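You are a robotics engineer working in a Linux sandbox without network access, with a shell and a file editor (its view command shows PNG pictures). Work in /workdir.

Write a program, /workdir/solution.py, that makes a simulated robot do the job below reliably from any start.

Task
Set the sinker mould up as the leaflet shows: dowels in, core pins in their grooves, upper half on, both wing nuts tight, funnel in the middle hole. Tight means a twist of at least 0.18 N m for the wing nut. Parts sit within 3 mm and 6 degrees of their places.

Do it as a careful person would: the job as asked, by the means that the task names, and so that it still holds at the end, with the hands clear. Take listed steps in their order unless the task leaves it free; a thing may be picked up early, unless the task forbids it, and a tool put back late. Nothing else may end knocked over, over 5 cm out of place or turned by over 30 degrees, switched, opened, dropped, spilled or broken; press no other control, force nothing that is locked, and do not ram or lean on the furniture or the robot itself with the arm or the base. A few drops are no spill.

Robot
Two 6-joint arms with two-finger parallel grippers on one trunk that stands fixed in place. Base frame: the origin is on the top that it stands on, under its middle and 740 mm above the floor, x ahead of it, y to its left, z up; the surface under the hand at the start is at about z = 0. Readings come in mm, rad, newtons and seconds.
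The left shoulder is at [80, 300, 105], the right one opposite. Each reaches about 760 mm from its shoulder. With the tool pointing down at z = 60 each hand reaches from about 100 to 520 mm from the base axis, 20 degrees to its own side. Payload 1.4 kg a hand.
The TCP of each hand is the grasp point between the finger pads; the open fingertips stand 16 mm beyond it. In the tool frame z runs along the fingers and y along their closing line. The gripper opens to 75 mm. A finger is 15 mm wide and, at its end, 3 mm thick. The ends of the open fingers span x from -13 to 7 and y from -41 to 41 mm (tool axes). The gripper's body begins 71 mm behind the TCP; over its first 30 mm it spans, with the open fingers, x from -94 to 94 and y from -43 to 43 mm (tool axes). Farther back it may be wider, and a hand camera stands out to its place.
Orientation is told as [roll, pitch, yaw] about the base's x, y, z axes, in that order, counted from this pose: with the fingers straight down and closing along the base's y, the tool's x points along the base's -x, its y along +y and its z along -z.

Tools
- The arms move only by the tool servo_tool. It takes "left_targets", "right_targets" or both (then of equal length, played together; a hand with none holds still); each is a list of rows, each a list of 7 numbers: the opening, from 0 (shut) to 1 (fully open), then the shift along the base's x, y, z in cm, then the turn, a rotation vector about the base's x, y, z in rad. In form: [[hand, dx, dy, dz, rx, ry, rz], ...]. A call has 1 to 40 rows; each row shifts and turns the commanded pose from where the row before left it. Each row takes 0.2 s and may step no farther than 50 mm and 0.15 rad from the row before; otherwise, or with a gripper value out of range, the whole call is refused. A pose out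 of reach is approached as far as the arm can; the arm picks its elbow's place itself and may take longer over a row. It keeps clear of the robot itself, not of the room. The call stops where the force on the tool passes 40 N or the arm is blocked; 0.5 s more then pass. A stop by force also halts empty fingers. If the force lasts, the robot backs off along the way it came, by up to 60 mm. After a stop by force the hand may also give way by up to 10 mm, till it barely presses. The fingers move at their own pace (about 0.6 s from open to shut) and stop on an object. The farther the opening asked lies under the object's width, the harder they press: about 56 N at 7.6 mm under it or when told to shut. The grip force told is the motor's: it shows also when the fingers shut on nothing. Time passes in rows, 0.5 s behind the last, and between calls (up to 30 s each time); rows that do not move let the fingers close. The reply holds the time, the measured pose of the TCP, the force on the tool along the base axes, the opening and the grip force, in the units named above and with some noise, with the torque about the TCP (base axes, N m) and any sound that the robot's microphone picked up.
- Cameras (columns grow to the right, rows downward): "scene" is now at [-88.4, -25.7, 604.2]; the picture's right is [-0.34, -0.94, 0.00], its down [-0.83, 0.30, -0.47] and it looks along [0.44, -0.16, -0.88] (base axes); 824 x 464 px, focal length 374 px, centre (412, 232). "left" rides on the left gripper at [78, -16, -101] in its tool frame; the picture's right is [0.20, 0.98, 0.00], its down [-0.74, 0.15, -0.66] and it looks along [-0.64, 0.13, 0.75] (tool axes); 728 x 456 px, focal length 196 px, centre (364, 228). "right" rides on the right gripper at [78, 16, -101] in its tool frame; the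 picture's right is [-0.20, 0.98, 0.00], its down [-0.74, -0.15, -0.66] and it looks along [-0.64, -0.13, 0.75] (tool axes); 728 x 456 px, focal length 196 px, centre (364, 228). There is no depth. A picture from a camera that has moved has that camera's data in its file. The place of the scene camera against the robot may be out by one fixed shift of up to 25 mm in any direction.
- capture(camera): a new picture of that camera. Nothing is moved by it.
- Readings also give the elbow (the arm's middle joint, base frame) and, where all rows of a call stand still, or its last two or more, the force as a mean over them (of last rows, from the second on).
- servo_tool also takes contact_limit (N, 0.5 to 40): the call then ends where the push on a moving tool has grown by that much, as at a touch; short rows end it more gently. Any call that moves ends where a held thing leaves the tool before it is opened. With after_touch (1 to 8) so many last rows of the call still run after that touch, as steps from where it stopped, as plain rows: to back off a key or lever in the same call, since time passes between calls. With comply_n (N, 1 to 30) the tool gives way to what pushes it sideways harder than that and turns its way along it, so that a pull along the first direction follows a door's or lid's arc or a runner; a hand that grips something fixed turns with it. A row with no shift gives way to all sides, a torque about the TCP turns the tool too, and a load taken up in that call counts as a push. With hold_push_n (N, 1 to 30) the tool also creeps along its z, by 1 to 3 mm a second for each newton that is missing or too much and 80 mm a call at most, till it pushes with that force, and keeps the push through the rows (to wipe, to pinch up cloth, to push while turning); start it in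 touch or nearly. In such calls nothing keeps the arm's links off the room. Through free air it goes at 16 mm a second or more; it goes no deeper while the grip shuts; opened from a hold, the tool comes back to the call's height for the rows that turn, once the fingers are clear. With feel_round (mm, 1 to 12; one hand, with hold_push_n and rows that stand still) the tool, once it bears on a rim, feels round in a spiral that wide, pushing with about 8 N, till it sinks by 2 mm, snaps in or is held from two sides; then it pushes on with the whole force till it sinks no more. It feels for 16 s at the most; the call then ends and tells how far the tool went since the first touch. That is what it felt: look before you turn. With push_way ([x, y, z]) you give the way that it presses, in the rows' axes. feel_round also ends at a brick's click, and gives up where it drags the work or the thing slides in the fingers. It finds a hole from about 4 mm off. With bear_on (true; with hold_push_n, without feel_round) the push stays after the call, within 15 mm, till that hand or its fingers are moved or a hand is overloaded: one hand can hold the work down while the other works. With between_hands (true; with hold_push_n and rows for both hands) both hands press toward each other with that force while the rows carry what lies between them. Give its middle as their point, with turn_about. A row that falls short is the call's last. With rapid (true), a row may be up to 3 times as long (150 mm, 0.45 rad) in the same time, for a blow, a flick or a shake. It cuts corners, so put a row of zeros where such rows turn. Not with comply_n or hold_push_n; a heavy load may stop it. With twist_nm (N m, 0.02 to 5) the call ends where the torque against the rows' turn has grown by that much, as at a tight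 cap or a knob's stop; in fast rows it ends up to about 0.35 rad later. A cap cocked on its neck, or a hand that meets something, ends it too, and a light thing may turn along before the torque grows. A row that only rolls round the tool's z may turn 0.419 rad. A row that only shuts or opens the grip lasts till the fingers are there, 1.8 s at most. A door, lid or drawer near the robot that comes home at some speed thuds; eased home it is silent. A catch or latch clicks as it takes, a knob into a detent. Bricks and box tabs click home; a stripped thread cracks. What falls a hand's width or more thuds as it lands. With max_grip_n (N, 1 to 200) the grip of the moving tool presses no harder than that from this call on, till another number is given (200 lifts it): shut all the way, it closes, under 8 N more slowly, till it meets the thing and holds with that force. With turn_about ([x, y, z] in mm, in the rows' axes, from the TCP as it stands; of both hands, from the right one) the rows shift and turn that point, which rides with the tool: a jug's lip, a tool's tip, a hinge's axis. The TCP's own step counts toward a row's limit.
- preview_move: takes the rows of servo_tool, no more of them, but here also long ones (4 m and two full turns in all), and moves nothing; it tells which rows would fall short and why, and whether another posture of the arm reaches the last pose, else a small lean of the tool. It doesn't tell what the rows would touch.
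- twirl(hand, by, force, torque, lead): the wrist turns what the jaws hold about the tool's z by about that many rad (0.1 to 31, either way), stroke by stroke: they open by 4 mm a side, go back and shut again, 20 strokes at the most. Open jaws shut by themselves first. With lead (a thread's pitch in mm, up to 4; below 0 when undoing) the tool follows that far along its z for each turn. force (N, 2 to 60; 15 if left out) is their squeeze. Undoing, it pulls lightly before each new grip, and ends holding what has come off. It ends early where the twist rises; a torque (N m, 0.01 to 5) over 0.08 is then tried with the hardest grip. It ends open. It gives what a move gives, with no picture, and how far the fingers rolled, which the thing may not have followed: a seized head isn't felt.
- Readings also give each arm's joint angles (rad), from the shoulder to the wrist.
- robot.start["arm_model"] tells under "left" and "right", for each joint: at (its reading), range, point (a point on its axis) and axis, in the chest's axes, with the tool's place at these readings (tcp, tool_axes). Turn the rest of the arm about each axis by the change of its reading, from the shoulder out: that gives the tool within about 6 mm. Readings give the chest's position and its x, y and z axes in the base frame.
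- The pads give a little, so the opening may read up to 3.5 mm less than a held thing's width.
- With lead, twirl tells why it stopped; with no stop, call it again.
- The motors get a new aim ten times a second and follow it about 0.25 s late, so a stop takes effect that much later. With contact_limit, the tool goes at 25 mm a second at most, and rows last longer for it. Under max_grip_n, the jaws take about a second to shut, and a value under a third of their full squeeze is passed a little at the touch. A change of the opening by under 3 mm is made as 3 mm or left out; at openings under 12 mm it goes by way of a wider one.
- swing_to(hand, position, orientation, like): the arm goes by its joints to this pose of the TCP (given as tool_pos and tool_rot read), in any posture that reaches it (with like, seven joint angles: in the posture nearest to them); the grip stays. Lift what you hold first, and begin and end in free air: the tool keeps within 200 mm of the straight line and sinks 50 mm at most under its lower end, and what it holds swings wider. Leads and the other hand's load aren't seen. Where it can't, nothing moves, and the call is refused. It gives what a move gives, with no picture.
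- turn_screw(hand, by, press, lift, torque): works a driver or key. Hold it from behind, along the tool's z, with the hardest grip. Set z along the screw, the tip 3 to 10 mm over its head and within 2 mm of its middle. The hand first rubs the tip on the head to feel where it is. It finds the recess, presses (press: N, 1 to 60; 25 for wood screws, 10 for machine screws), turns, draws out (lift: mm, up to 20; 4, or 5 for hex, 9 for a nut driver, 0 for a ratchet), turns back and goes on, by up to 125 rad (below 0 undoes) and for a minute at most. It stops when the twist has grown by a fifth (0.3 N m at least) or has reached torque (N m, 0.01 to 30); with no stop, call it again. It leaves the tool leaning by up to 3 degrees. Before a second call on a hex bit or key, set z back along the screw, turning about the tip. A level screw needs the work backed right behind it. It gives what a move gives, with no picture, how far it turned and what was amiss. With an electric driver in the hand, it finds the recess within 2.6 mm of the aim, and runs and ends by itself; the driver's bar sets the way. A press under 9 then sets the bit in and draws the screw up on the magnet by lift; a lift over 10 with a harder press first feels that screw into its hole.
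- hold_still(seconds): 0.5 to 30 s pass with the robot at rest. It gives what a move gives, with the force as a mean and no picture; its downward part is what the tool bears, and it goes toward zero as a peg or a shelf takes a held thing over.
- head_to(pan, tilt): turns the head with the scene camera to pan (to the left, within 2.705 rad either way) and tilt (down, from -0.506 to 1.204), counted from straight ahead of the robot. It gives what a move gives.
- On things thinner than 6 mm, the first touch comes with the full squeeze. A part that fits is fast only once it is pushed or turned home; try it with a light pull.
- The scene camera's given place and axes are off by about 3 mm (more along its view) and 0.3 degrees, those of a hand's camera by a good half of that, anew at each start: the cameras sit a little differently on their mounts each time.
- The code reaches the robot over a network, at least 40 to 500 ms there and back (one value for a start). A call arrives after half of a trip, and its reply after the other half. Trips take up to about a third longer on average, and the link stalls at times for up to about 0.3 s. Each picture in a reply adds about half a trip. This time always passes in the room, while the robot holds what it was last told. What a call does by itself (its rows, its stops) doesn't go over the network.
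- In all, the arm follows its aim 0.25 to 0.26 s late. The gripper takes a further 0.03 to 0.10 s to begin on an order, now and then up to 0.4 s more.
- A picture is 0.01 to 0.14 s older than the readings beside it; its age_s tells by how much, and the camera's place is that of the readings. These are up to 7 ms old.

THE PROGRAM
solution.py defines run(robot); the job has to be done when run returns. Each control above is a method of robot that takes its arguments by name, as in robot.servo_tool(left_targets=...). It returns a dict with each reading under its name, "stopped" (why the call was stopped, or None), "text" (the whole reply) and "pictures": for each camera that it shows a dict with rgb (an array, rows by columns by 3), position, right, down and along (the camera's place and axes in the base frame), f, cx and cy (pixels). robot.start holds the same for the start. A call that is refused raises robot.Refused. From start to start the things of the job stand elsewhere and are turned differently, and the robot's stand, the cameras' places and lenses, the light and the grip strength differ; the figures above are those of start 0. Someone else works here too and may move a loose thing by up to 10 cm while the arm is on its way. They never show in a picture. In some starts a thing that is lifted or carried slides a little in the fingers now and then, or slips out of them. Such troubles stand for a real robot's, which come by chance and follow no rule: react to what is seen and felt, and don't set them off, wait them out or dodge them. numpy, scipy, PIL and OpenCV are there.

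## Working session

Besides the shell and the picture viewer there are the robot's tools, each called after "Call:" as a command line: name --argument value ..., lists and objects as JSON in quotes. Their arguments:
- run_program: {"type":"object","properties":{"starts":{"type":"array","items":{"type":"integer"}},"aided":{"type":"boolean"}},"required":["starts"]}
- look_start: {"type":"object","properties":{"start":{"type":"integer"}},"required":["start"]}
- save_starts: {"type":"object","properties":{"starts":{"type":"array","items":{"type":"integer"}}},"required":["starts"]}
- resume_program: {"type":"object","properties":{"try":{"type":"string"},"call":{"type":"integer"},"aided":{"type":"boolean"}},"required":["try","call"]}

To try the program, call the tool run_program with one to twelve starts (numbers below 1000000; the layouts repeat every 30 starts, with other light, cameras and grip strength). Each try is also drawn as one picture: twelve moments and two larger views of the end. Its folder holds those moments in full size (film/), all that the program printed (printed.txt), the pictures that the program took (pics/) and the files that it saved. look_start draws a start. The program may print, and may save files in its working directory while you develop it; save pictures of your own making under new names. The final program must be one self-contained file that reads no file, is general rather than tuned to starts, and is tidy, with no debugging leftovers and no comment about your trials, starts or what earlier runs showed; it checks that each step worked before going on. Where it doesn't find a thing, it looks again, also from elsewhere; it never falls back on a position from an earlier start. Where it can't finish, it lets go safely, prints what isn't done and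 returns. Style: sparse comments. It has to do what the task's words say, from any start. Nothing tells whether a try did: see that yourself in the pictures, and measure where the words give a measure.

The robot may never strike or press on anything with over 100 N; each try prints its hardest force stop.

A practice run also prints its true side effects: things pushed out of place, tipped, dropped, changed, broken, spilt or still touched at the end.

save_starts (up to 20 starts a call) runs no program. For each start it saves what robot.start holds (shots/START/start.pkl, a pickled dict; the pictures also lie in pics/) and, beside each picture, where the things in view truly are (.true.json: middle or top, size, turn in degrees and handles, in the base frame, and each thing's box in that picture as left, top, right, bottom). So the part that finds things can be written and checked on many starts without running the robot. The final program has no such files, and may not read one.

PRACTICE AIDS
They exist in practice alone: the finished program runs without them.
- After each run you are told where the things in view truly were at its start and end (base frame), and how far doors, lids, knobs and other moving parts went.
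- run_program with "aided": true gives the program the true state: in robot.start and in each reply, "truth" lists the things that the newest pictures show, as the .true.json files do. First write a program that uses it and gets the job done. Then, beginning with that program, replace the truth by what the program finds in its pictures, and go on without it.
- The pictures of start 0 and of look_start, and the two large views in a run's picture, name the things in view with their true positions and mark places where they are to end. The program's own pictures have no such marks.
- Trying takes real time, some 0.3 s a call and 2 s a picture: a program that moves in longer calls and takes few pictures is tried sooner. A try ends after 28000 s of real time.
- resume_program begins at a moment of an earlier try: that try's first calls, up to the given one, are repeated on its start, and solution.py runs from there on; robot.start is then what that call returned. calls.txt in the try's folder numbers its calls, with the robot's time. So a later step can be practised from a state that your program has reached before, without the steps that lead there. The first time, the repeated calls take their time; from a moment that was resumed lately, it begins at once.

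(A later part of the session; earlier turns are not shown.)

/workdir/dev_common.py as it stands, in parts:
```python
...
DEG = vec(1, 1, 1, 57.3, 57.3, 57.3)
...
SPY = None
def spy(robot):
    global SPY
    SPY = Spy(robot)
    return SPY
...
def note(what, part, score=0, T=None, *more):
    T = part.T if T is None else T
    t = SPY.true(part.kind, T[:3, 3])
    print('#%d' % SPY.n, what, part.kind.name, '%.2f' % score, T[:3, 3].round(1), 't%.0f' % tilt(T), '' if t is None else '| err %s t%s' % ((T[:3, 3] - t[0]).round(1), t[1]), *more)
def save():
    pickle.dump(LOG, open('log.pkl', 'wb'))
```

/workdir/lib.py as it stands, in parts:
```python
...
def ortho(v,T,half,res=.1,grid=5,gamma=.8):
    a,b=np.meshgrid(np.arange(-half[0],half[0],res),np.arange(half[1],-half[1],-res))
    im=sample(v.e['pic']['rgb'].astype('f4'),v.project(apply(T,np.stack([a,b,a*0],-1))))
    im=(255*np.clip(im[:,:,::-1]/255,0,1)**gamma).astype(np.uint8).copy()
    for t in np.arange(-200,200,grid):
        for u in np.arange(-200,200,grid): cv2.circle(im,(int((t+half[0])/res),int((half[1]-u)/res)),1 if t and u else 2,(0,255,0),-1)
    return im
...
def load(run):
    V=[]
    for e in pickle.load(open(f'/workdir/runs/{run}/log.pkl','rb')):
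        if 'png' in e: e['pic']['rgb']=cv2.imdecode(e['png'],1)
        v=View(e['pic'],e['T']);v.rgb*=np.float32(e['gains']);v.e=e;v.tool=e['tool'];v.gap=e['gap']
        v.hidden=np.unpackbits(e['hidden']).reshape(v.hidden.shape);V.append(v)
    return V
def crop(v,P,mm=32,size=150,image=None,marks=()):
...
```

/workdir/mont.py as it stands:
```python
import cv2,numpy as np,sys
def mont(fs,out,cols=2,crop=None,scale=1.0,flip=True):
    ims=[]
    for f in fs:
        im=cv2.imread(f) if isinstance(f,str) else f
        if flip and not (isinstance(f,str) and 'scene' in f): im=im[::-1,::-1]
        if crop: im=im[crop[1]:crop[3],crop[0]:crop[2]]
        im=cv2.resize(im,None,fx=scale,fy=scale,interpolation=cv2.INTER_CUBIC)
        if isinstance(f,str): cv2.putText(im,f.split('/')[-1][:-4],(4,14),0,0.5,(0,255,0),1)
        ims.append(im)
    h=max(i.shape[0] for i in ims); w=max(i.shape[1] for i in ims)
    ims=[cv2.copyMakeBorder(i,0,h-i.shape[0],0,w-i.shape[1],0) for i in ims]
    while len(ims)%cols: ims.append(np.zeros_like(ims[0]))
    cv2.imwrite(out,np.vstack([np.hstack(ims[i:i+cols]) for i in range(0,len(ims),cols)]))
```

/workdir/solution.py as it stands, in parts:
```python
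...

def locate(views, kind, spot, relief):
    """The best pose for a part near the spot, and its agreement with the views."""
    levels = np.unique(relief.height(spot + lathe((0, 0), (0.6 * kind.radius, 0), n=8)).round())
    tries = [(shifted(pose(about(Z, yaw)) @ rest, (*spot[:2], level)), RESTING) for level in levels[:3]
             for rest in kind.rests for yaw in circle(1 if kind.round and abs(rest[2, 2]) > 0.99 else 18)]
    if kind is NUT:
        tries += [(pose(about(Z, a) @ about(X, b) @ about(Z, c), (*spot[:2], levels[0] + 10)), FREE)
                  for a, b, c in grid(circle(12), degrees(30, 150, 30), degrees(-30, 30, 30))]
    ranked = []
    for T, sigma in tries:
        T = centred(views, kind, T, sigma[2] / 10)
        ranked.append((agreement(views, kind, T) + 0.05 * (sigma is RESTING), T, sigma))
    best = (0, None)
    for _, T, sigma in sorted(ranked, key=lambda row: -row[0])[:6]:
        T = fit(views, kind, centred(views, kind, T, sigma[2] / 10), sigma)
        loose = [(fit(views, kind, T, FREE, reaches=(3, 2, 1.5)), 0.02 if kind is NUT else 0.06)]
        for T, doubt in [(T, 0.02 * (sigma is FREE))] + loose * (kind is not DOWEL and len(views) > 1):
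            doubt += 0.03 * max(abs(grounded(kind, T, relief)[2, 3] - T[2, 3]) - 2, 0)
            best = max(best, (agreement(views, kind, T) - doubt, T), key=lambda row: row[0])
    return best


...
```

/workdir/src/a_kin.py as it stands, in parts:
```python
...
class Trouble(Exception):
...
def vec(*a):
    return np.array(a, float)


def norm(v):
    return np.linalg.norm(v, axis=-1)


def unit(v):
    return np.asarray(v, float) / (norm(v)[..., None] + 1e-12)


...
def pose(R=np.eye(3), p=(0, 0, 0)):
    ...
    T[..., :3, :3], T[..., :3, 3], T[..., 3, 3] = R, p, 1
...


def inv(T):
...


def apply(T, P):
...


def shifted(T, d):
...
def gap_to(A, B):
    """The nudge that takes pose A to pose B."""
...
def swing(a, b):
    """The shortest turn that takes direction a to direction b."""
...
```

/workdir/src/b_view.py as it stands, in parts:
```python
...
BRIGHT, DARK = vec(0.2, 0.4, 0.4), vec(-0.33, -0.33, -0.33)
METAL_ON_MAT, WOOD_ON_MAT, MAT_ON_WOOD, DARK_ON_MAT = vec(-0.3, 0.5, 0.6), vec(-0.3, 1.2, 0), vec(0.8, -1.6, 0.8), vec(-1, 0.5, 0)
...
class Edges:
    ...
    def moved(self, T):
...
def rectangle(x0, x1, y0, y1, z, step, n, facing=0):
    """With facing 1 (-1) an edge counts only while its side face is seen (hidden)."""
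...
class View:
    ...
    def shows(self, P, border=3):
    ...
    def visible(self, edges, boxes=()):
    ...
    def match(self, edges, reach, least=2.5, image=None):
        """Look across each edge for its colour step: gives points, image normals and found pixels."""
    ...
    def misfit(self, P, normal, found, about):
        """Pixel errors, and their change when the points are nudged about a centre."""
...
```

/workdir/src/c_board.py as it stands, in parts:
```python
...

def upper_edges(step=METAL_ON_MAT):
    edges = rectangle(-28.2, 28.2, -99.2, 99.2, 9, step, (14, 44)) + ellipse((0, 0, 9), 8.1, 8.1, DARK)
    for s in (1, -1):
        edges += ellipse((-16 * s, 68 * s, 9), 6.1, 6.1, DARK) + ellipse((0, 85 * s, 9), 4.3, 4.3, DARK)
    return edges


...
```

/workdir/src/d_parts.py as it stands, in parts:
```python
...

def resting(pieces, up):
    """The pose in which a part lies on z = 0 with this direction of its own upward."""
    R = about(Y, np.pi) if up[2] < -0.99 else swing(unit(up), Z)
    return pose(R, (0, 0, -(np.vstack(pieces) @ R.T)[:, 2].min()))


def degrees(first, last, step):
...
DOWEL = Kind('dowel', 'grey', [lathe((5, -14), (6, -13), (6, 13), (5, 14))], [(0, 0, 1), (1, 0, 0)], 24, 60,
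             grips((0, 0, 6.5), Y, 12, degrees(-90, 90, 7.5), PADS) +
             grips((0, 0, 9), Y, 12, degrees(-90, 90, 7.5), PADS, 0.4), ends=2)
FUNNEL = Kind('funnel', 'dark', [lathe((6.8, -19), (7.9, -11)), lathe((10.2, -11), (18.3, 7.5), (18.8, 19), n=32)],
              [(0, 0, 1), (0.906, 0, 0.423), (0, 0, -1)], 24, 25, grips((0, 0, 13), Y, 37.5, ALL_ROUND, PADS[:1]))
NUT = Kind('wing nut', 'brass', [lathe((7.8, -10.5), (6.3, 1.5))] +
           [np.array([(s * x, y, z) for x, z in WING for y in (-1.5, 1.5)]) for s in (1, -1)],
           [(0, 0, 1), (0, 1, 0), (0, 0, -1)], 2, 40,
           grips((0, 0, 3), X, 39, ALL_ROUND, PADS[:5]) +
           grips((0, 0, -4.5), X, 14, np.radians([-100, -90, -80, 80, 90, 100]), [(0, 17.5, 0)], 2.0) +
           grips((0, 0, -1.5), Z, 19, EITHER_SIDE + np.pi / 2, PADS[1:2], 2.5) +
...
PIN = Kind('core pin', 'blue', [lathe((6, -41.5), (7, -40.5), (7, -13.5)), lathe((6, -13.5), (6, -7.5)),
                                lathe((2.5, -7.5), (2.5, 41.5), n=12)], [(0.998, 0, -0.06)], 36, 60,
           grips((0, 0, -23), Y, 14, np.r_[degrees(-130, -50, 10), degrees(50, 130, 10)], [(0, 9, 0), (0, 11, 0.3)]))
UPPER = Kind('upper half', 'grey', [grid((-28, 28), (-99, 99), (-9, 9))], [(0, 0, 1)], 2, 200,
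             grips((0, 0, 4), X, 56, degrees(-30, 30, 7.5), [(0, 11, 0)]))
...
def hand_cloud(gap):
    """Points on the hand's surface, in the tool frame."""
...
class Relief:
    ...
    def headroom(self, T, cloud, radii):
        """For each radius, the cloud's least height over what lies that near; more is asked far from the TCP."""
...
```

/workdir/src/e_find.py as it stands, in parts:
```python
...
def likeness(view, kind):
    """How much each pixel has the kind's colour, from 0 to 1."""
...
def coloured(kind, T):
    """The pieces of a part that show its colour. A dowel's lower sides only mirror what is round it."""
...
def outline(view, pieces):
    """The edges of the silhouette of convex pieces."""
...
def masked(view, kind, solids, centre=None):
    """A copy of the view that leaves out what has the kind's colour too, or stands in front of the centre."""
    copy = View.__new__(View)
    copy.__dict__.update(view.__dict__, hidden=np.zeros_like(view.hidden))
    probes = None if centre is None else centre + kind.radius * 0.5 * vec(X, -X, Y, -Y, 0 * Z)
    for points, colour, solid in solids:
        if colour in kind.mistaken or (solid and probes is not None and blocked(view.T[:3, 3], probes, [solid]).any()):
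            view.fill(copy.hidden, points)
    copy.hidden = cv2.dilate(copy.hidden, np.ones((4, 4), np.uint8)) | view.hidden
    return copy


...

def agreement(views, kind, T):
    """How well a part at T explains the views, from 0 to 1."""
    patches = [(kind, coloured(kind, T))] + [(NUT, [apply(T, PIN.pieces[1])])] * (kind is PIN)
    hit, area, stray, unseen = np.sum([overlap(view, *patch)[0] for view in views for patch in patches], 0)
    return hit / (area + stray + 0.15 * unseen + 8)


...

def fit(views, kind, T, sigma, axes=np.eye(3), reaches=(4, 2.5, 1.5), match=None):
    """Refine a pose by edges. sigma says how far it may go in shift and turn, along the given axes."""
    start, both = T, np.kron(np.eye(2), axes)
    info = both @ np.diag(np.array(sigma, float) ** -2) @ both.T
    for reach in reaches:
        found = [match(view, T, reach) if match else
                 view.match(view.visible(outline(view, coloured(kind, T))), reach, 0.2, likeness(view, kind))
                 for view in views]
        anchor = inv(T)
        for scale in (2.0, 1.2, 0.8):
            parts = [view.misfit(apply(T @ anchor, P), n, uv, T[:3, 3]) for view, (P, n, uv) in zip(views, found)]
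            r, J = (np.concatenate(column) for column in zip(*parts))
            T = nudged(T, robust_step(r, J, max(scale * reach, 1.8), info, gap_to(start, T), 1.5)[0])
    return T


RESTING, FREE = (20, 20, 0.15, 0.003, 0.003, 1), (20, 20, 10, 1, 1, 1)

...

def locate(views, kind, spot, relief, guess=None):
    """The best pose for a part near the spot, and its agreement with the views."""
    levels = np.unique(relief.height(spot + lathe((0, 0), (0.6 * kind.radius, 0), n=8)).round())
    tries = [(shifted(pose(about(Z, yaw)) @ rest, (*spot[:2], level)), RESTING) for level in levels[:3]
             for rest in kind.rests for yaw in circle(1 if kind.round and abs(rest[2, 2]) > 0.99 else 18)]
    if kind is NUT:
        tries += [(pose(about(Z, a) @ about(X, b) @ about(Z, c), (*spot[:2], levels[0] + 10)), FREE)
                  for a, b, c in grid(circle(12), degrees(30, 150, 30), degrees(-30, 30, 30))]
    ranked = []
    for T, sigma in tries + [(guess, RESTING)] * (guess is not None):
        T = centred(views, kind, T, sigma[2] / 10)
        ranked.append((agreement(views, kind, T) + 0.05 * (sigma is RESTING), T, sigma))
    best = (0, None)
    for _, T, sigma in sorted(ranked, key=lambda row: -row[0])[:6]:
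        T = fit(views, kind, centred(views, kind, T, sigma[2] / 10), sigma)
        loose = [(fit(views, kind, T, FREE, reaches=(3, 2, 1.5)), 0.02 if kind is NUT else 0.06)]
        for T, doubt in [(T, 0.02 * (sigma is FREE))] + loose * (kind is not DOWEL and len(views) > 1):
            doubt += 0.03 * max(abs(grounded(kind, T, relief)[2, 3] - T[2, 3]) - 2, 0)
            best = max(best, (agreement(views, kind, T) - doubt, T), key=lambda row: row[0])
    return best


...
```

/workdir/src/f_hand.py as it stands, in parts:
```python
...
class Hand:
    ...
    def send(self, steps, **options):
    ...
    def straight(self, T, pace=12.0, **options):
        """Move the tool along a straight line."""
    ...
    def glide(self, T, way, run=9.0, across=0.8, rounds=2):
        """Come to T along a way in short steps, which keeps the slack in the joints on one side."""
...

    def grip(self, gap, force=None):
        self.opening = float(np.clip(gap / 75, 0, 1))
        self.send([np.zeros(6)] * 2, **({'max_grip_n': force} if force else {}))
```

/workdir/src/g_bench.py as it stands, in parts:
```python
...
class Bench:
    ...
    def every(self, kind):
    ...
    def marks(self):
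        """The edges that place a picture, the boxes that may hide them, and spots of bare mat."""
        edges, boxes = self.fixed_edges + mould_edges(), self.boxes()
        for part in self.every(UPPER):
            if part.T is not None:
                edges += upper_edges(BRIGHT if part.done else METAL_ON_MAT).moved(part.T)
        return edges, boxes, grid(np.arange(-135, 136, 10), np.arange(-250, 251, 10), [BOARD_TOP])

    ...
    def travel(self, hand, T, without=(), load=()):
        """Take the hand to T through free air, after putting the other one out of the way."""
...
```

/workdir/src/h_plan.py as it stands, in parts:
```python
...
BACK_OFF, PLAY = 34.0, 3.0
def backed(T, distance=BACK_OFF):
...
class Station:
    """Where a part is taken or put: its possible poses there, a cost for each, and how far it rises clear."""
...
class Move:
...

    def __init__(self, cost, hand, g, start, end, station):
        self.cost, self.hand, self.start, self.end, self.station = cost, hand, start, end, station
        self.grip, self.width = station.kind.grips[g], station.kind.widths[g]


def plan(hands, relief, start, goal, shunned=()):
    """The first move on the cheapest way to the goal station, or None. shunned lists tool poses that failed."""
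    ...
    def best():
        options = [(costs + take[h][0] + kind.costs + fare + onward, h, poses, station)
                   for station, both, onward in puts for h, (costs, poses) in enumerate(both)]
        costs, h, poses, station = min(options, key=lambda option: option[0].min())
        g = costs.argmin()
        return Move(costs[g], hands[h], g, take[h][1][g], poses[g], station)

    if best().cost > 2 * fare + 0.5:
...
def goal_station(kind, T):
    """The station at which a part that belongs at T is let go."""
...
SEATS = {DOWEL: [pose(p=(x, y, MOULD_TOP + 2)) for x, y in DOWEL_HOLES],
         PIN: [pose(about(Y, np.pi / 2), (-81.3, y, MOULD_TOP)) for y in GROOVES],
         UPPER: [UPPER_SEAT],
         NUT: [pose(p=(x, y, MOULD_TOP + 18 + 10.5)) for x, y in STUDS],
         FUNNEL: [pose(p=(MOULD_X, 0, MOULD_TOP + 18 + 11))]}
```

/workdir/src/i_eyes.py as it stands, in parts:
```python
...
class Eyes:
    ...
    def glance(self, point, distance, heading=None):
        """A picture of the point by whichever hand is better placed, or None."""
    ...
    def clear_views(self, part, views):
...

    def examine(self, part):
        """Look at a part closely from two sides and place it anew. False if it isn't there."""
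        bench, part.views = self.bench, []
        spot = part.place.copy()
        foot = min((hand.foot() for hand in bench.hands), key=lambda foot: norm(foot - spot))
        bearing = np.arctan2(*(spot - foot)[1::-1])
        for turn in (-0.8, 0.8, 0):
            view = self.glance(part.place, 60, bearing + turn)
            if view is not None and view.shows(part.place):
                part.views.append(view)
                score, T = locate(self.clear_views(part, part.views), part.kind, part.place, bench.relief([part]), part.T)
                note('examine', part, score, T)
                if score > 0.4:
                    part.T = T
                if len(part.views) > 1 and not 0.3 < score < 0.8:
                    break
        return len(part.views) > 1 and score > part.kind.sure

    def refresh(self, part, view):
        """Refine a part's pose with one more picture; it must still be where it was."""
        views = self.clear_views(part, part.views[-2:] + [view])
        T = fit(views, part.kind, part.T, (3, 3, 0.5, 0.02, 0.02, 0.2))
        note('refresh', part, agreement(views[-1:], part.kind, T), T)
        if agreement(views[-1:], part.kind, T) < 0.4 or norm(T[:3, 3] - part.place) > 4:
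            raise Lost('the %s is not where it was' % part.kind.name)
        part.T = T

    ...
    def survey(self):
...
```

```bash
cd /workdir && python3 - <<'E'
s=open('/workdir/src/c_board.py').read()
s=s.replace("def upper_edges(step=METAL_ON_MAT):\n    edges = rectangle(-28.2, 28.2, -99.2, 99.2, 9, step, (14, 44))","def upper_edges():\n    edges = rectangle(-28.2, 28.2, -99.2, 99.2, 9, METAL_ON_MAT, (14, 44))")
open('/workdir/src/c_board.py','w').write(s)
s=open('/workdir/src/g_bench.py').read()
s=s.replace("""            if part.T is not None:
                edges += upper_edges(BRIGHT if part.done else METAL_ON_MAT).moved(part.T)""","""            if part.done:
                edges += upper_edges().moved(part.T)""")
open('/workdir/src/g_bench.py','w').write(s)

s=open('/workdir/src/e_find.py').read()
s=s.replace('''def agreement(views, kind, T):
    """How well a part at T explains the views, from 0 to 1."""
''','''def matches(view, kind, T, reach):
    """The part's edges that should show in the view, and those found there."""
    if kind is UPPER:
        edges = view.visible(upper_edges().moved(T))
        return edges, view.match(edges, reach)
    edges = view.visible(outline(view, coloured(kind, T)))
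    return edges, view.match(edges, reach, 0.2, likeness(view, kind))


def edge_share(views, kind, T):
    fitting = seen = 0
    for view in views:
        edges, found = matches(view, kind, T, 1.5)
        fitting, seen = fitting + np.sum(abs(view.misfit(*found, T[:3, 3])[0]) < 1), seen + len(edges.rows)
    return fitting / (seen + 5)


def agreement(views, kind, T):
    """How well a part at T explains the views, from 0 to 1."""
    if kind is UPPER:
        return edge_share(views, kind, T)
''')
s=s.replace("reaches=(4, 2.5, 1.5), match=None):","reaches=(4, 2.5, 1.5)):")
s=s.replace("""        found = [match(view, T, reach) if match else
                 view.match(view.visible(outline(view, coloured(kind, T))), reach, 0.2, likeness(view, kind))
                 for view in views]
""","""        found = [matches(view, kind, T, reach)[1] for view in views]
""")
s=s.replace("def locate(views, kind, spot, relief, guess=None):","def locate(views, kind, spot, relief):")
s=s.replace("in tries + [(guess, RESTING)] * (guess is not None):","in tries:")
s=s.replace("""        if colour in kind.mistaken or (solid and""","""        if (colour in kind.mistaken and kind is not UPPER) or (solid and""")
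s=s.replace("RESTING, FREE = (20, 20, 0.15, 0.003, 0.003, 1), (20, 20, 10, 1, 1, 1)","RESTING, FREE, NEAR = (20, 20, 0.15, 0.003, 0.003, 1), (20, 20, 10, 1, 1, 1), (4, 4, 3, 0.05, 0.05, 0.2)")
open('/workdir/src/e_find.py','w').write(s)

s=open('/workdir/src/i_eyes.py').read()
a=s.index("    def examine"); b=s.index("    def refresh")
s=s[:a]+'''    def examine(self, part, expected=None):
        """Look at a part closely from two sides and place it anew. False if it isn't there."""
        bench, kind, part.views, score = self.bench, part.kind, [], 0
        foot = min((hand.foot() for hand in bench.hands), key=lambda foot: norm(foot - part.place))
        bearing = np.arctan2(*(part.place - foot)[1::-1])
        for turn in (-0.8, 0.8, 0):
            view = self.glance(part.place, 60, bearing + turn)
            if view is None or not view.shows(part.place):
                continue
            part.views.append(view)
            views = self.clear_views(part, part.views)
            score, T = locate(views, kind, part.place, bench.relief([part]))
            if expected is not None:
                S = fit(views, kind, expected, NEAR)
                if agreement(views, kind, S) > score - 0.08:
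                    score, T = agreement(views, kind, S), S
            note('examine', part, score, T)
            if score > 0.4:
                part.T = T
            if len(views) > 1 and not 0.3 < score < 0.7:
                break
        return len(part.views) > 1 and score > kind.sure

'''+s[b:]
open('/workdir/src/i_eyes.py','w').write(s)
E
cat > src/j_skill.py <<'E'


# ---------------------------------------------------------------- handling one part

def squared(kind, held, width):
    """The pose in the hand that a part takes once the flat pads have closed on it."""
    grips = inv(kind.grips[kind.widths == width][:, None]) @ inv(kind.alike)
    lines = np.unique(grips[..., 1, :].reshape(-1, 4).round(3), axis=0)
    line = lines[(lines[:, :3] @ held[1, :3]).argmax()]
    if kind.round and abs(line[2]) < 0.5:
        line = np.r_[unit(held[1, :3] * (1, 1, 0)), 0]
    turn = swing(held[:3, :3] @ line[:3], Y)
    return pose(turn @ held[:3, :3], vec(held[0, 3], line[3], held[2, 3]))


class Carry:
    """A part on its way in a hand."""

    def __init__(self, eyes, part, move):
        self.eyes, self.bench, self.part, self.move = eyes, eyes.bench, part, move
        self.hand, self.kind, self.held = move.hand, part.kind, None

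    @property
    def T(self):
        return self.hand.T @ self.held

    def pieces(self):
        return [apply(self.held, piece) for piece in self.kind.pieces]

    def look(self):
        return self.bench.look(self.hand, self.pieces(), True)

    def play(self, T):
        """The widest opening of the fingers that has room at this pose."""
        relief = self.bench.relief([self.part])
        for play in (9, 7, 5, 4):
            gap = min(self.move.width + 2 * play, 75)
            if relief.headroom(np.array([T, backed(T, 15)]), hand_cloud(gap), [4]).min() > 0.8:
                return gap
        return self.move.width + 2 * PLAY

    def take(self):
        bench, hand, part, move = self.bench, self.hand, self.part, self.move
        grip = inv(part.T) @ move.start @ move.grip
        hand.grip(self.play(part.T @ grip))
        bench.travel(hand, backed(part.T @ grip))
        self.eyes.refresh(part, bench.look(hand))
        T = part.T @ grip
        hand.straight(backed(T, 22))
        hand.glide(T, T[:3, 2], 15, 1.5, 1)
        state('at grip', hand, T)
        bench.look(hand)
        hand.grip(0, self.kind.force)
        state('shut', hand, T)
        if abs(hand.gap + 1.5 - move.width) > 3:
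            raise Trouble('the fingers closed to %.0f mm on the %s' % (hand.gap, self.kind.name))
        self.held = squared(self.kind, inv(hand.T) @ part.T, move.width)
        self.look()
        part.T = None
        hand.straight(shifted(hand.T, move.lift * Z))
        self.look()
        note('lifted', part, 0, self.T, self.held[:3, 3])

    def bring(self, T):
        """Carry the part to T."""
        self.bench.travel(self.hand, T @ inv(self.held), load=[surface(piece) for piece in self.pieces()])
        self.look()
        note('brought', self.part, 0, self.T)

    def aligned(self, end):
        """Of the poses that look the same as this one, the one that keeps the hand nearest to the planned pose."""
        options = end @ self.kind.alike
        return options[norm((options @ inv(self.held) - end @ self.move.grip)[:, :3, :3].reshape(-1, 9)).argmin()]

    def insert(self, end, entry, across=0.8):
        """Lower the part to its end pose; entry is how far above that it meets the rim."""
        hand = self.hand
        for attempt in range(4):
            hand.glide(shifted(end, (entry + 2) * Z) @ inv(self.held), -Z, 9, across)
            state('hover', hand, end @ inv(self.held))
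            self.look()
            note('hover', self.part, 0, self.T)
            hand.sink(self.T[2, 3] - end[2, 3])
            state('sunk', hand, end @ inv(self.held))
            if self.T[2, 3] - end[2, 3] > entry - 3.5:
                hand.send([np.zeros(6)] * 4, hold_push_n=10, feel_round=4, push_way=[0, 0, -1])
                state('felt', hand, end @ inv(self.held))
            if self.T[2, 3] - end[2, 3] < entry - 3.5:
                return
            hand.straight(shifted(hand.T, 10 * Z))
            self.look()
        raise Trouble('the %s does not go in' % self.kind.name)

    def lay(self, end):
        self.hand.glide(shifted(end, 5 * Z) @ inv(self.held), -Z, 9)
        self.hand.sink(self.T[2, 3] - end[2, 3] + 1)
        state('laid', self.hand, end @ inv(self.held))
        self.look()
        note('laid', self.part, 0, self.T)

    def release(self, rest):
        hand = self.hand
        hand.grip(self.play(hand.T))
        self.part.T, self.part.views, self.held = rest, [], None
        hand.straight(backed(hand.T))

    def put(self):
        move, kind = self.move, self.kind
        end = self.aligned(move.end)
        entry = ENTRY[kind] if move.final else 0
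        self.bring(shifted(end, (entry + 16) * Z))
        if entry:
            self.insert(end, entry)
        else:
            self.lay(end)
        if kind is NUT and move.final:
            self.screw()
        self.release(move.station.rest)


ENTRY = {DOWEL: 8, PIN: 0, UPPER: 32, NUT: 0, FUNNEL: 8}
E
python3 - <<'E'
s=open('/workdir/src/f_hand.py').read()
b=s.index("    def grip")
s=s[:b]+'''    def sink(self, depth, **options):
        """Go straight down, without correcting anything."""
        n = int(abs(depth) / 3) + 1
        return self.send([np.r_[-depth / n * self.frame[2, :3], 0, 0, 0]] * n + [np.zeros(6)] * 2, **options)

'''+s[b:]
open('/workdir/src/f_hand.py','w').write(s)
s=open('/workdir/src/h_plan.py').read()
s=s.replace("""    def __init__(self, cost, hand, g, start, end, station):
        self.cost, self.hand, self.start, self.end, self.station = cost, hand, start, end, station
""","""    def __init__(self, cost, hand, g, start, end, station, lift, final):
        self.cost, self.hand, self.start, self.end, self.station = cost, hand, start, end, station
        self.lift, self.final = lift, final
""")
s=s.replace("poses[g], station)\n","poses[g], station, start.lift, station is goal)\n")
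open('/workdir/src/h_plan.py','w').write(s)
s=open('/workdir/src/d_parts.py').read()
s=s.replace("def resting(","""def surface(piece):
    \"\"\"A convex piece's corners, with points between those that lie far apart.\"\"\"
    return piece if len(piece) > 8 else np.vstack([(piece[:, None] * k + piece * (1 - k)).reshape(-1, 3) for k in (0.1, 0.25, 0.4)])


def resting(""")
open('/workdir/src/d_parts.py','w').write(s)
E
cat >> dev_common.py <<'E'
def state(tag, h, T=None):
    print('#%d' % SPY.n, tag, h.side[0], h.T[:3, 3].round(1) if T is None else (gap_to(T, h.T) * DEG).round(1), 'F', h.force.round(1), 'M', h.torque, 'gap', h.gap)
def show(T):
    return '%d,%d,%d y%d p%d r%d' % (*T[:3, 3], np.degrees(np.arctan2(-T[0, 1], T[1, 1])), np.degrees(np.arcsin(-T[2, 0])), np.degrees(np.arcsin(T[2, 1])))
E
cat > dev_exp7.py <<'E'
def run(robot):
    robot = spy(robot)
    try:
        B = Bench(robot); E = Eyes(B); E.survey()
        for kind in (DOWEL, PIN, UPPER):
            for part, seat in zip(sorted(B.every(kind), key=lambda p: abs(p.T[2, 2])), SEATS[kind]):
                goal = goal_station(kind, seat)
                for k in range(4):
                    m = plan(B.hands, B.relief([part]), Station(kind, part.T, 20), goal)
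                    print('PLAN', kind.name, '%.1f' % m.cost, m.hand.side, m.width, show(m.start @ m.grip), '->', show(m.end @ m.grip), m.final)
                    c = Carry(E, part, m); c.take(); c.put()
                    E.examine(part, part.T)
                    if m.final: break
                part.done = True
    finally:
        save()
E
./mk.sh dev_common.py dev_exp7.py
```

```text
(no output)
```

Call:
run_program --starts '[0]' --aided true

```text
start 0: the program ran to its end; ended at 372 s after 253 calls; force stops 0; side effects: none; picture: runs/013_start0/film.png
truly, at the start (base frame, mm): core pin middle [267.0, 210.0, 28.0], turned -90.0 degrees; core pin middle [267.0, 160.0, 28.0], turned -90.0 degrees; core pin middle [382.0, 210.0, 28.0], turned -90.0 degrees; core pin middle [382.0, 160.0, 28.0], turned -90.0 degrees; steel dowel middle [355.0, -141.0, 28.0], turned 32.0 degrees; steel dowel middle [220.0, -281.0, 6.0], turned 180.0 degrees; upper mould half middle [405.0, 0.0, 30.0], turned -90.0 degrees; pouring funnel middle [306.0, -172.0, 33.0], turned 29.0 degrees; wing nut middle [357.0, -291.0, 8.0], turned -91.0 degrees; wing nut middle [299.0, -241.0, 22.0], turned -115.0 degrees; casting board middle [340.0, 0.0, 14.0], turned -90.0 degrees; sinker mould middle [266.0, 0.0, 49.0], turned -90.0 degrees; mould leaflet middle [622.0, -29.0, 133.0], turned -88.0 degrees
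truly, at the end (base frame, mm): core pin middle [259.0, -17.0, 52.0], turned -90.0 degrees; core pin middle [258.0, -50.0, 52.0], turned -89.0 degrees; core pin middle [258.0, 50.0, 52.0], turned -91.0 degrees; core pin middle [257.0, 16.0, 52.0], turned -90.0 degrees; steel dowel middle [264.0, 68.0, 54.0], turned 17.0 degrees; steel dowel middle [296.0, -68.0, 54.0], turned -150.0 degrees; upper mould half middle [280.0, -1.0, 61.0], turned -90.0 degrees; pouring funnel middle [306.0, -172.0, 33.0], turned 29.0 degrees; wing nut middle [357.0, -291.0, 8.0], turned -91.0 degrees; wing nut middle [298.0, -243.0, 22.0], turned -115.0 degrees; sinker mould middle [266.0, 0.0, 49.0], turned -90.0 degrees; casting board middle [340.0, 0.0, 14.0], turned -90.0 degrees; mould leaflet middle [622.0, -29.0, 133.0], turned -88.0 degrees
6  27.9] t90 | err [-0.3  0.6 -0.1] t90
#171 at grip l [-0.6  0.1 -0.6  0.  -0.2 -0. ] F [-0.5  0.3  1. ] M [ 0.    0.05 -0.05] gap 32.4
#173 shut l [-0.6  0.1 -1.8  0.1  0.   0.2] F [-2.4  0.4 -0. ] M [ 0.01  0.02 -0.04] gap 12.6
#176 lifted core pin 0.00 [ 42.7 161.   42.2] t90 | err [ 0.7 -0.  -0.8] t91 [-23.56   0.     9.21]
#178 brought core pin 0.00 [-78.7  18.5  71.3] t90 | err [ 0.3  0.5 -0.7] t90
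#183 laid l [-1.   0.5  0.  -0.   0.3 -0.2] F [ 0.7 -1.   2.2] M [ 0.04 -0.06  0.  ] gap 12.6
#184 laid core pin 0.00 [-82.4  16.6  51.7] t90 | err [ 0.6  0.6 -0.3] t90
#188 examine core pin 0.69 [-83.5  18.5  50.7] t90 | err [-0.5  2.5 -1.3] t90
#190 examine core pin 0.71 [-83.3  15.9  52.1] t91 | err [-0.3 -0.1  0.1] t90
PLAN core pin 7.9 left 14 17,210,38 y0 p10 r0 -> -106,47,62 y0 p9 r10 True
#193 refresh core pin 0.70 [ 42.7 210.9  28. ] t90 | err [ 0.7  0.9 -0. ] t90
#198 at grip l [ 0.6 -0.8  0.   0.1 -0.2  0.2] F [ 3.1 -1.1  0.9] M [0.03 0.06 0.  ] gap 32.4
#200 shut l [ 2.  -0.4 -0.1  0.1 -0.1  0.2] F [ 0.5 -0.7  1.3] M [ 0.   -0.01  0.  ] gap 12.2
#203 lifted core pin 0.00 [ 40.  211.   41.8] t91 | err [-0.   0.  -0.2] t91 [-20.71   0.    14.57]
#205 brought core pin 0.00 [-77.2  48.   74. ] t90 | err [-0.2 -0.  -0. ] t90
#214 laid l [-0.5  0.6  0.7 -0.1 -0.2 -0.1] F [-0.   0.2  1.7] M [0.04 0.03 0.  ] gap 12.2
#215 laid core pin 0.00 [-81.7  49.4  52.4] t90 | err [0.3 0.4 0.4] t90
#219 examine core pin 0.69 [-82.4  48.6  50.8] t90 | err [-0.4 -1.4 -1.2] t90
#221 examine core pin 0.70 [-81.9  50.1  55.3] t89 | err [0.1 0.1 3.3] t90
PLAN upper half 5.6 right 56 65,-2,44 y90 p14 r0 -> -59,-2,75 y90 p14 r0 True
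#225 refresh upper half 0.97 [65.1 -0.  30.2] t0 | err [ 0.1 -0.   0.2] t0
#230 at grip r [-0.6 -1.  -2.9 -0.1  0.2 -0.1] F [1.8 0.  0.6] M [-0.02  0.02  0.  ] gap 73.8
#232 shut r [-0.3 -1.1 -3.8 -0.3  0.1 -0.2] F [-0.2 -0.6  0.1] M [ 0.18 -0.07 -0.04] gap 55.8
#235 lifted upper half 0.00 [61.8 -2.5 43.2] t1 | err [-0.2 -0.5  0.2] t1 [-1.11 -0.   11.47]
#237 brought upper half 0.00 [-60.4  -2.3 101.4] t1 | err [-0.4 -1.3  0.4] t2
#245 hover r [-0.5 -0.  34.3  0.1  0.   0. ] F [ 0.1  0.8 -4. ] M [-0.03  0.01  0.01] gap 55.8
#246 hover upper half 0.00 [-60.6  -0.4  96.1] t0 | err [ 0.4 -1.4  1.1] t0
#247 sunk r [-0.  -2.4  1.   0.1 -0.1 -0.3] F [ 0.   0.4 -2.3] M [-0.18  0.04  0.01] gap 55.8
#251 examine upper half 0.91 [-60.   -0.3  61.7] t0 | err [0.  0.7 0.7] t0
#253 examine upper half 0.88 [-60.   -0.6  61.7] t0 | err [-0.   0.4  0.7] t0
```

```bash
cd /workdir && grep -n -A22 "PLAN dowel" runs/013_start0/printed.txt | cut -c1-150 | head -75
```

```text
11:PLAN dowel 14.5 right 12 -119,-292,18 y-88 p-30 r0 -> -55,-61,69 y-30 p59 r0 True
12-#45 refresh dowel 0.80 [-119.8 -281.2    6.2] t90 | err [ 0.2 -0.2  0.2] t90
13-#50 at grip r [ 0.7  0.6 -0.1 -0.3  0.1 -0.3] F [ 1.  -4.5  0.4] M [0.03 0.07 0.06] gap 30.2
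14-#52 shut r [-1.2  0.6 -0.9 -0.4  0.2 -0.5] F [ 0.6 -1.2  0.1] M [0.05 0.01 0.  ] gap 10.4
15-#55 lifted dowel 0.00 [-120.6 -281.    25.1] t90 | err [0.4 0.  0.1] t90 [ 3.78  0.   15.89]
16-#57 brought dowel 0.00 [-43.7 -71.4  82.7] t179 | err [ 0.3 -0.4  0.7] t0
17-#61 hover r [ 0.1  0.1  8.8 -0.5 -0.   0.4] F [-0.9  1.4 -0.4] M [-0.05  0.   -0.02] gap 10.4
18-#62 hover dowel 0.00 [-44.1 -68.3  65.8] t180 | err [ 0.9 -0.3 -0.2] t1
19-#63 sunk r [-0.1 -0.3  2.7 -0.3  0.1  0.6] F [-0.   1.1  0.8] M [-0.08  0.02  0.01] gap 10.4
20-#67 examine dowel 0.00 [-44. -68.  54.] t0 | err [0. 0. 0.] t0
21-#69 examine dowel 0.00 [-44. -68.  54.] t0 | err [0. 0. 0.] t0
22:PLAN dowel 5.4 right 12 12,-144,44 y51 p22 r0 -> -78,65,74 y45 p22 r0 True
23-#72 refresh dowel 0.65 [  15.  -141.1   28.3] t0 | err [ 0.  -0.1  0.3] t0
24-#77 at grip r [-0.4 -0.3 -0.2 -0.2  0.2 -0.3] F [-0.9 -0.4  0.8] M [0.02 0.05 0.01] gap 29.5
25-#79 shut r [ 0.6 -1.4  0.4  0.1  0.1 -0.4] F [-0.2 -0.2  0.4] M [-0.03 -0.01  0.03] gap 10.4
26-#82 lifted dowel 0.00 [  14.4 -141.9   41.8] t1 | err [ 0.4  0.1 -0.2] t1 [ 1.86  0.   17.23]
27-#84 brought dowel 0.00 [-77.2  68.6  85.4] t0 | err [-0.2 -0.4  0.4] t1
28-#92 hover r [ 0.5  0.7 11.8  0.5 -0.1 -0.3] F [-0.5 -1.7 -0.2] M [-0.06  0.02  0.03] gap 10.4
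29-#93 hover dowel 0.00 [-76.3  69.   69.5] t0 | err [-0.3  0.  -0.5] t1
30-#94 sunk r [-0.6  0.  -0.3  0.3 -0.3 -0.3] F [0.6 1.2 1.4] M [-0.07  0.04  0.05] gap 10.4
31-#99 examine dowel 0.00 [-76.  68.  54.] t0 | err [0. 0. 0.] t0
32-#101 examine dowel 0.00 [-76.  68.  54.] t0 | err [0. 0. 0.] t0
33-PLAN core pin 7.2 left 14 -97,160,38 y0 p10 r0 -> -106,-49,62 y0 p10 r0 True
34-#104 refresh core pin 0.70 [-72.  160.2  27.9] t90 | err [ 1.   0.2 -0.1] t90
35-#109 at grip l [-0.1 -0.4 -0.5 -0.  -0.1 -0.1] F [-0.1  0.1  0.9] M [ 0.04 -0.01  0.01] gap 32.4
36-#111 shut l [-0.5 -0.9 -0.8  0.1  0.1 -0.3] F [-0.1  0.3  1.2] M [ 0.05 -0.02  0.02] gap 12.2
37-#114 lifted core pin 0.00 [-71.2 158.7  43.5] t90 | err [ 0.8 -0.3 -0.5] t90 [-23.33   0.    14.26]
38-#116 brought core pin 0.00 [-83.  -48.4  74.3] t90 | err [ 0.  -0.4  0.3] t90
39-#125 laid l [ 0.9 -1.   2.  -0.3 -0.2  0.1] F [-0.1  0.4  2.1] M [0.   0.   0.02] gap 12.2
40-#126 laid core pin 0.00 [-81.3 -51.2  54.1] t90 | err [ 0.7 -0.2  0.1] t90
41-#131 examine core pin 0.70 [-81.7 -50.8  52.1] t89 | err [ 0.3 -0.8  0.1] t90
42-#133 examine core pin 0.71 [-81.6 -50.4  52.9] t90 | err [ 0.4 -0.4  0.9] t90
43-PLAN core pin 7.1 left 14 -97,210,38 y0 p10 r0 -> -106,-16,62 y0 p10 r0 True
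44-#137 refresh core pin 0.68 [-71.9 211.   27.9] t90 | err [ 1.1  1.  -0.1] t90
```

View /workdir/runs/013_start0/film.png

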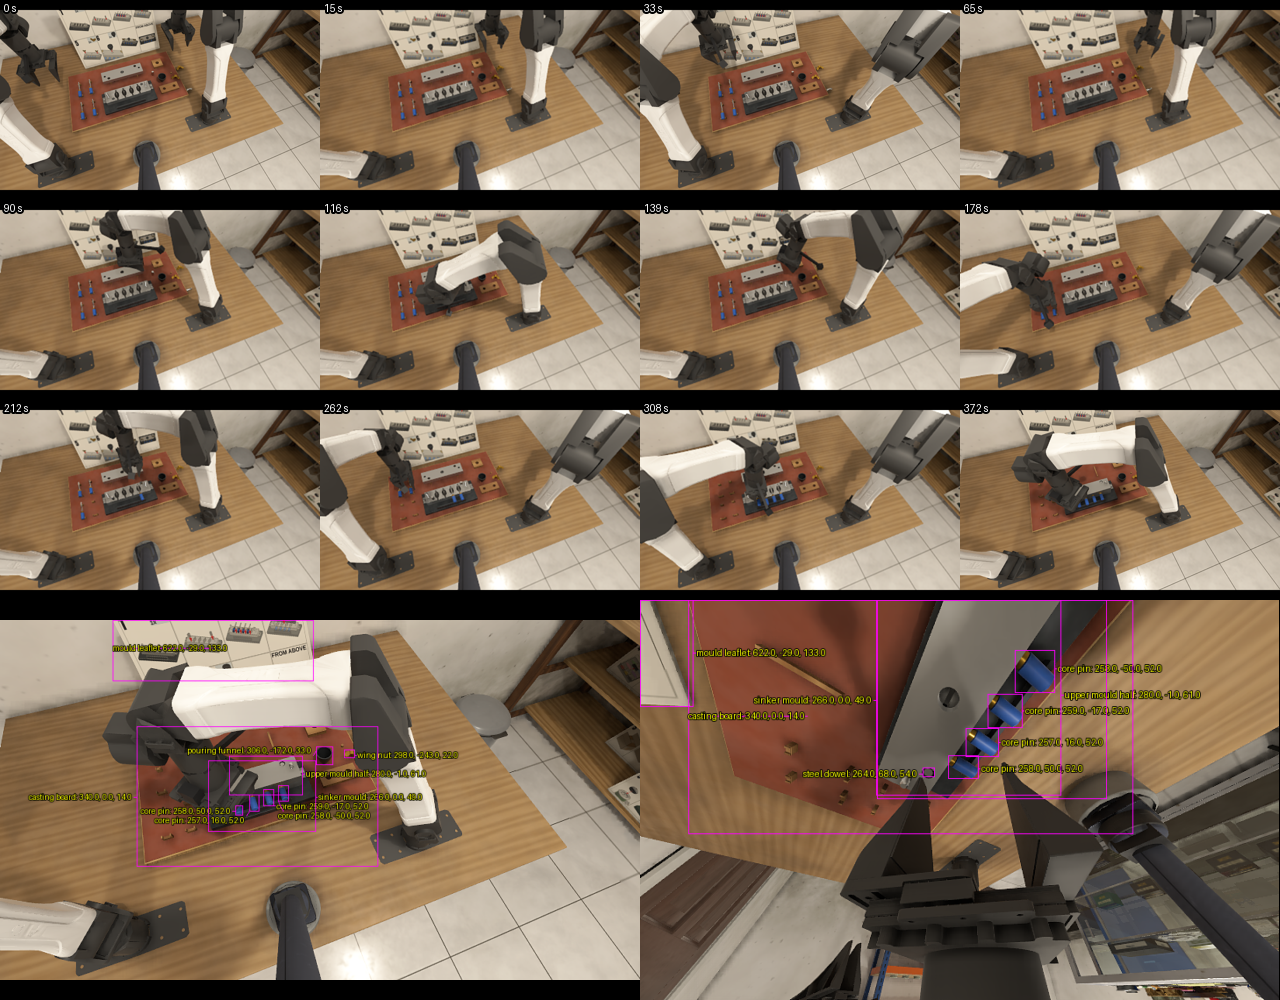

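```bash
cd /workdir && cat > t_v.py <<'E'
exec(open('lib.py').read())
V=load('013_start0')
last=None
for v in V:
    t=[tuple(t['centre']) for t in v.e['truth'] if t['name']=='wing nut' and t['centre'][2]>15]
    if t and t!=last: print(v.e['n'],t); last=t
ims=[]
for n,P in ((67,(-44,-68,60)),(69,(-44,-68,60)),(99,(-76,68,60)),(101,(-76,68,60)),(104,(-76,68,60)),(62,(-44,-68,65)),(93,(-76,68,65)),(82,(14,-142,42)),(84,(-77,68,85)),(55,(-120,-281,25)),(219,(-90,50,52)),(221,(-90,50,52))):
    v=[v for v in V if v.e['n']==n][0]; ims.append(crop(v,P,30,240))
mont(ims,'pics/m.png',6,None,1,False)
mont([v.e['pic']['rgb'][::-1,::-1,::-1].copy() for v in V if v.e['n'] in (235,246,251,253)],'pics/m2.png',2,None,1,False)
E
python3 t_v.py
```

```text
2 [(np.float64(-41.0), np.float64(-241.0), np.float64(22.0))]
67 [(np.float64(-42.0), np.float64(-243.0), np.float64(22.0))]
```

View /workdir/pics/m.png

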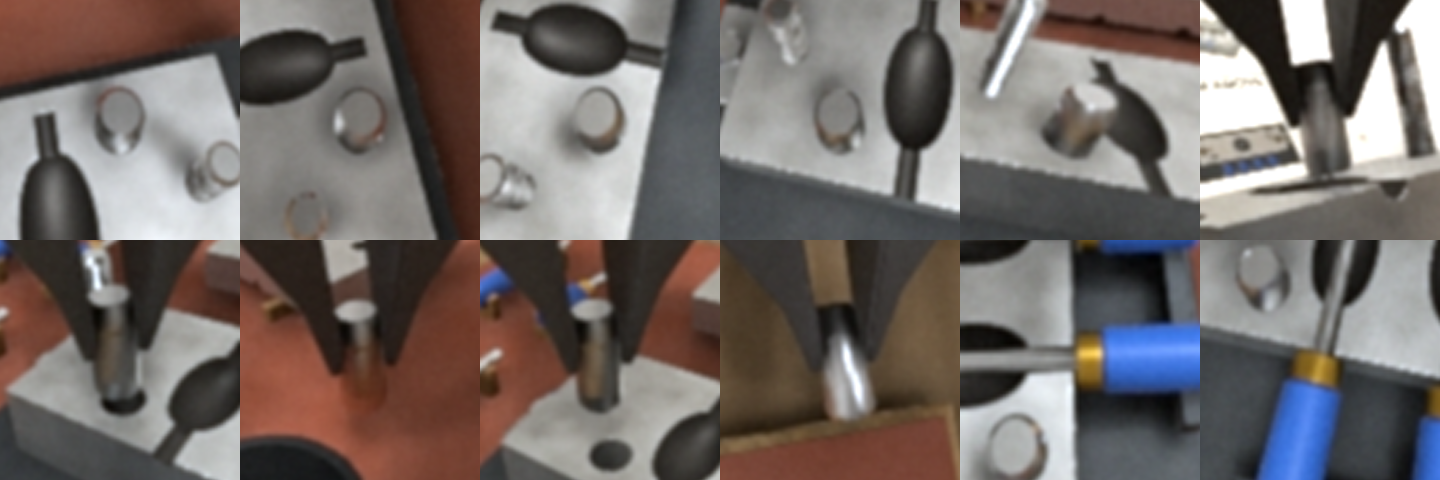

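View /workdir/pics/m2.png

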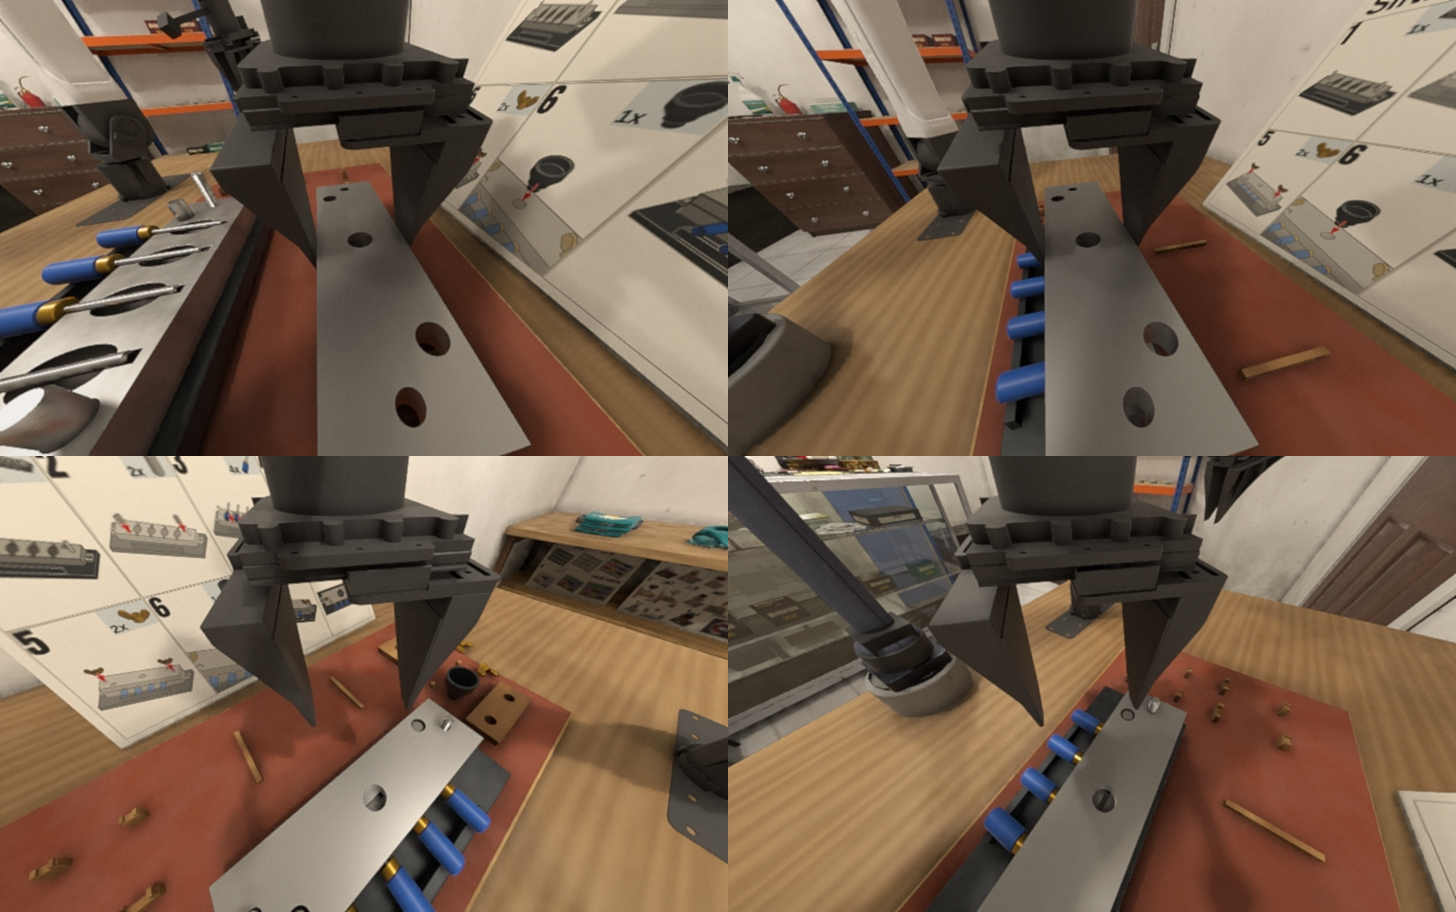

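```bash
cd /workdir && cat > t_v.py <<'E'
exec(open('lib.py').read())
V=load('013_start0')
for v in V:
    if 40<v.e['n']<72: print(v.e['n'],[tuple(map(int,t['centre'])) for t in v.e['truth'] if t['name']=='wing nut'], v.tool[:3,3].round() if v.tool is not None else '', v.T[:3,3].round())
v=[v for v in V if v.e['n']==251][0]
mont([ortho(v,pose(p=(65,0,21)),(40,70),.2,5),ortho(v,pose(p=(-60,0,70)),(35,110),.3,5)],'pics/m.png',2,None,1,False)
E
python3 t_v.py; sed -n 44,70p runs/013_start0/calls.txt | tr '\n' ';'
```

```text
42 [(17, -291, 8), (-41, -241, 22)] [ 28. -97.  85.] [  -5. -163.  184.]
45 [(17, -291, 8), (-41, -241, 22)] [-121. -310.   52.] [-109. -294.  174.]
51 [(17, -291, 8), (-41, -241, 22)] [-119. -293.   19.] [-106. -278.  142.]
53 [(17, -291, 8), (-41, -241, 22)] [-120. -292.   18.] [-107. -277.  141.]
55 [(17, -291, 8), (-41, -241, 22)] [-120. -292.   37.] [-108. -276.  160.]
57 [(17, -291, 8), (-41, -241, 22)] [-54. -65.  94.] [-153.    8.   80.]
62 [(17, -291, 8), (-41, -241, 22)] [-54. -62.  77.] [-155.   10.   61.]
67 [(17, -291, 8), (-42, -243, 22)] [  3. -67. 112.] [-71. -54. 211.]
69 [(17, -291, 8), (-42, -243, 22)] [-43. -17. 113.] [-57. -91. 212.]
44 95.7 s servo_tool;45 95.9 s capture;46 97.1 s servo_tool;47 98.0 s servo_tool;48 98.9 s servo_tool;49 99.9 s servo_tool;50 100.8 s servo_tool;51 101.0 s capture;52 102.4 s servo_tool;53 102.6 s capture;54 103.8 s servo_tool;55 104.0 s capture;56 110.1 s servo_tool;57 110.3 s capture;58 111.3 s servo_tool;59 112.2 s servo_tool;60 113.2 s servo_tool;61 114.1 s servo_tool;62 114.2 s capture;63 116.1 s servo_tool;64 117.5 s servo_tool;65 118.7 s servo_tool;66 122.8 s servo_tool;67 123.0 s capture;68 126.9 s servo_tool;69 127.1 s capture;70 129.1 s servo_tool;
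```

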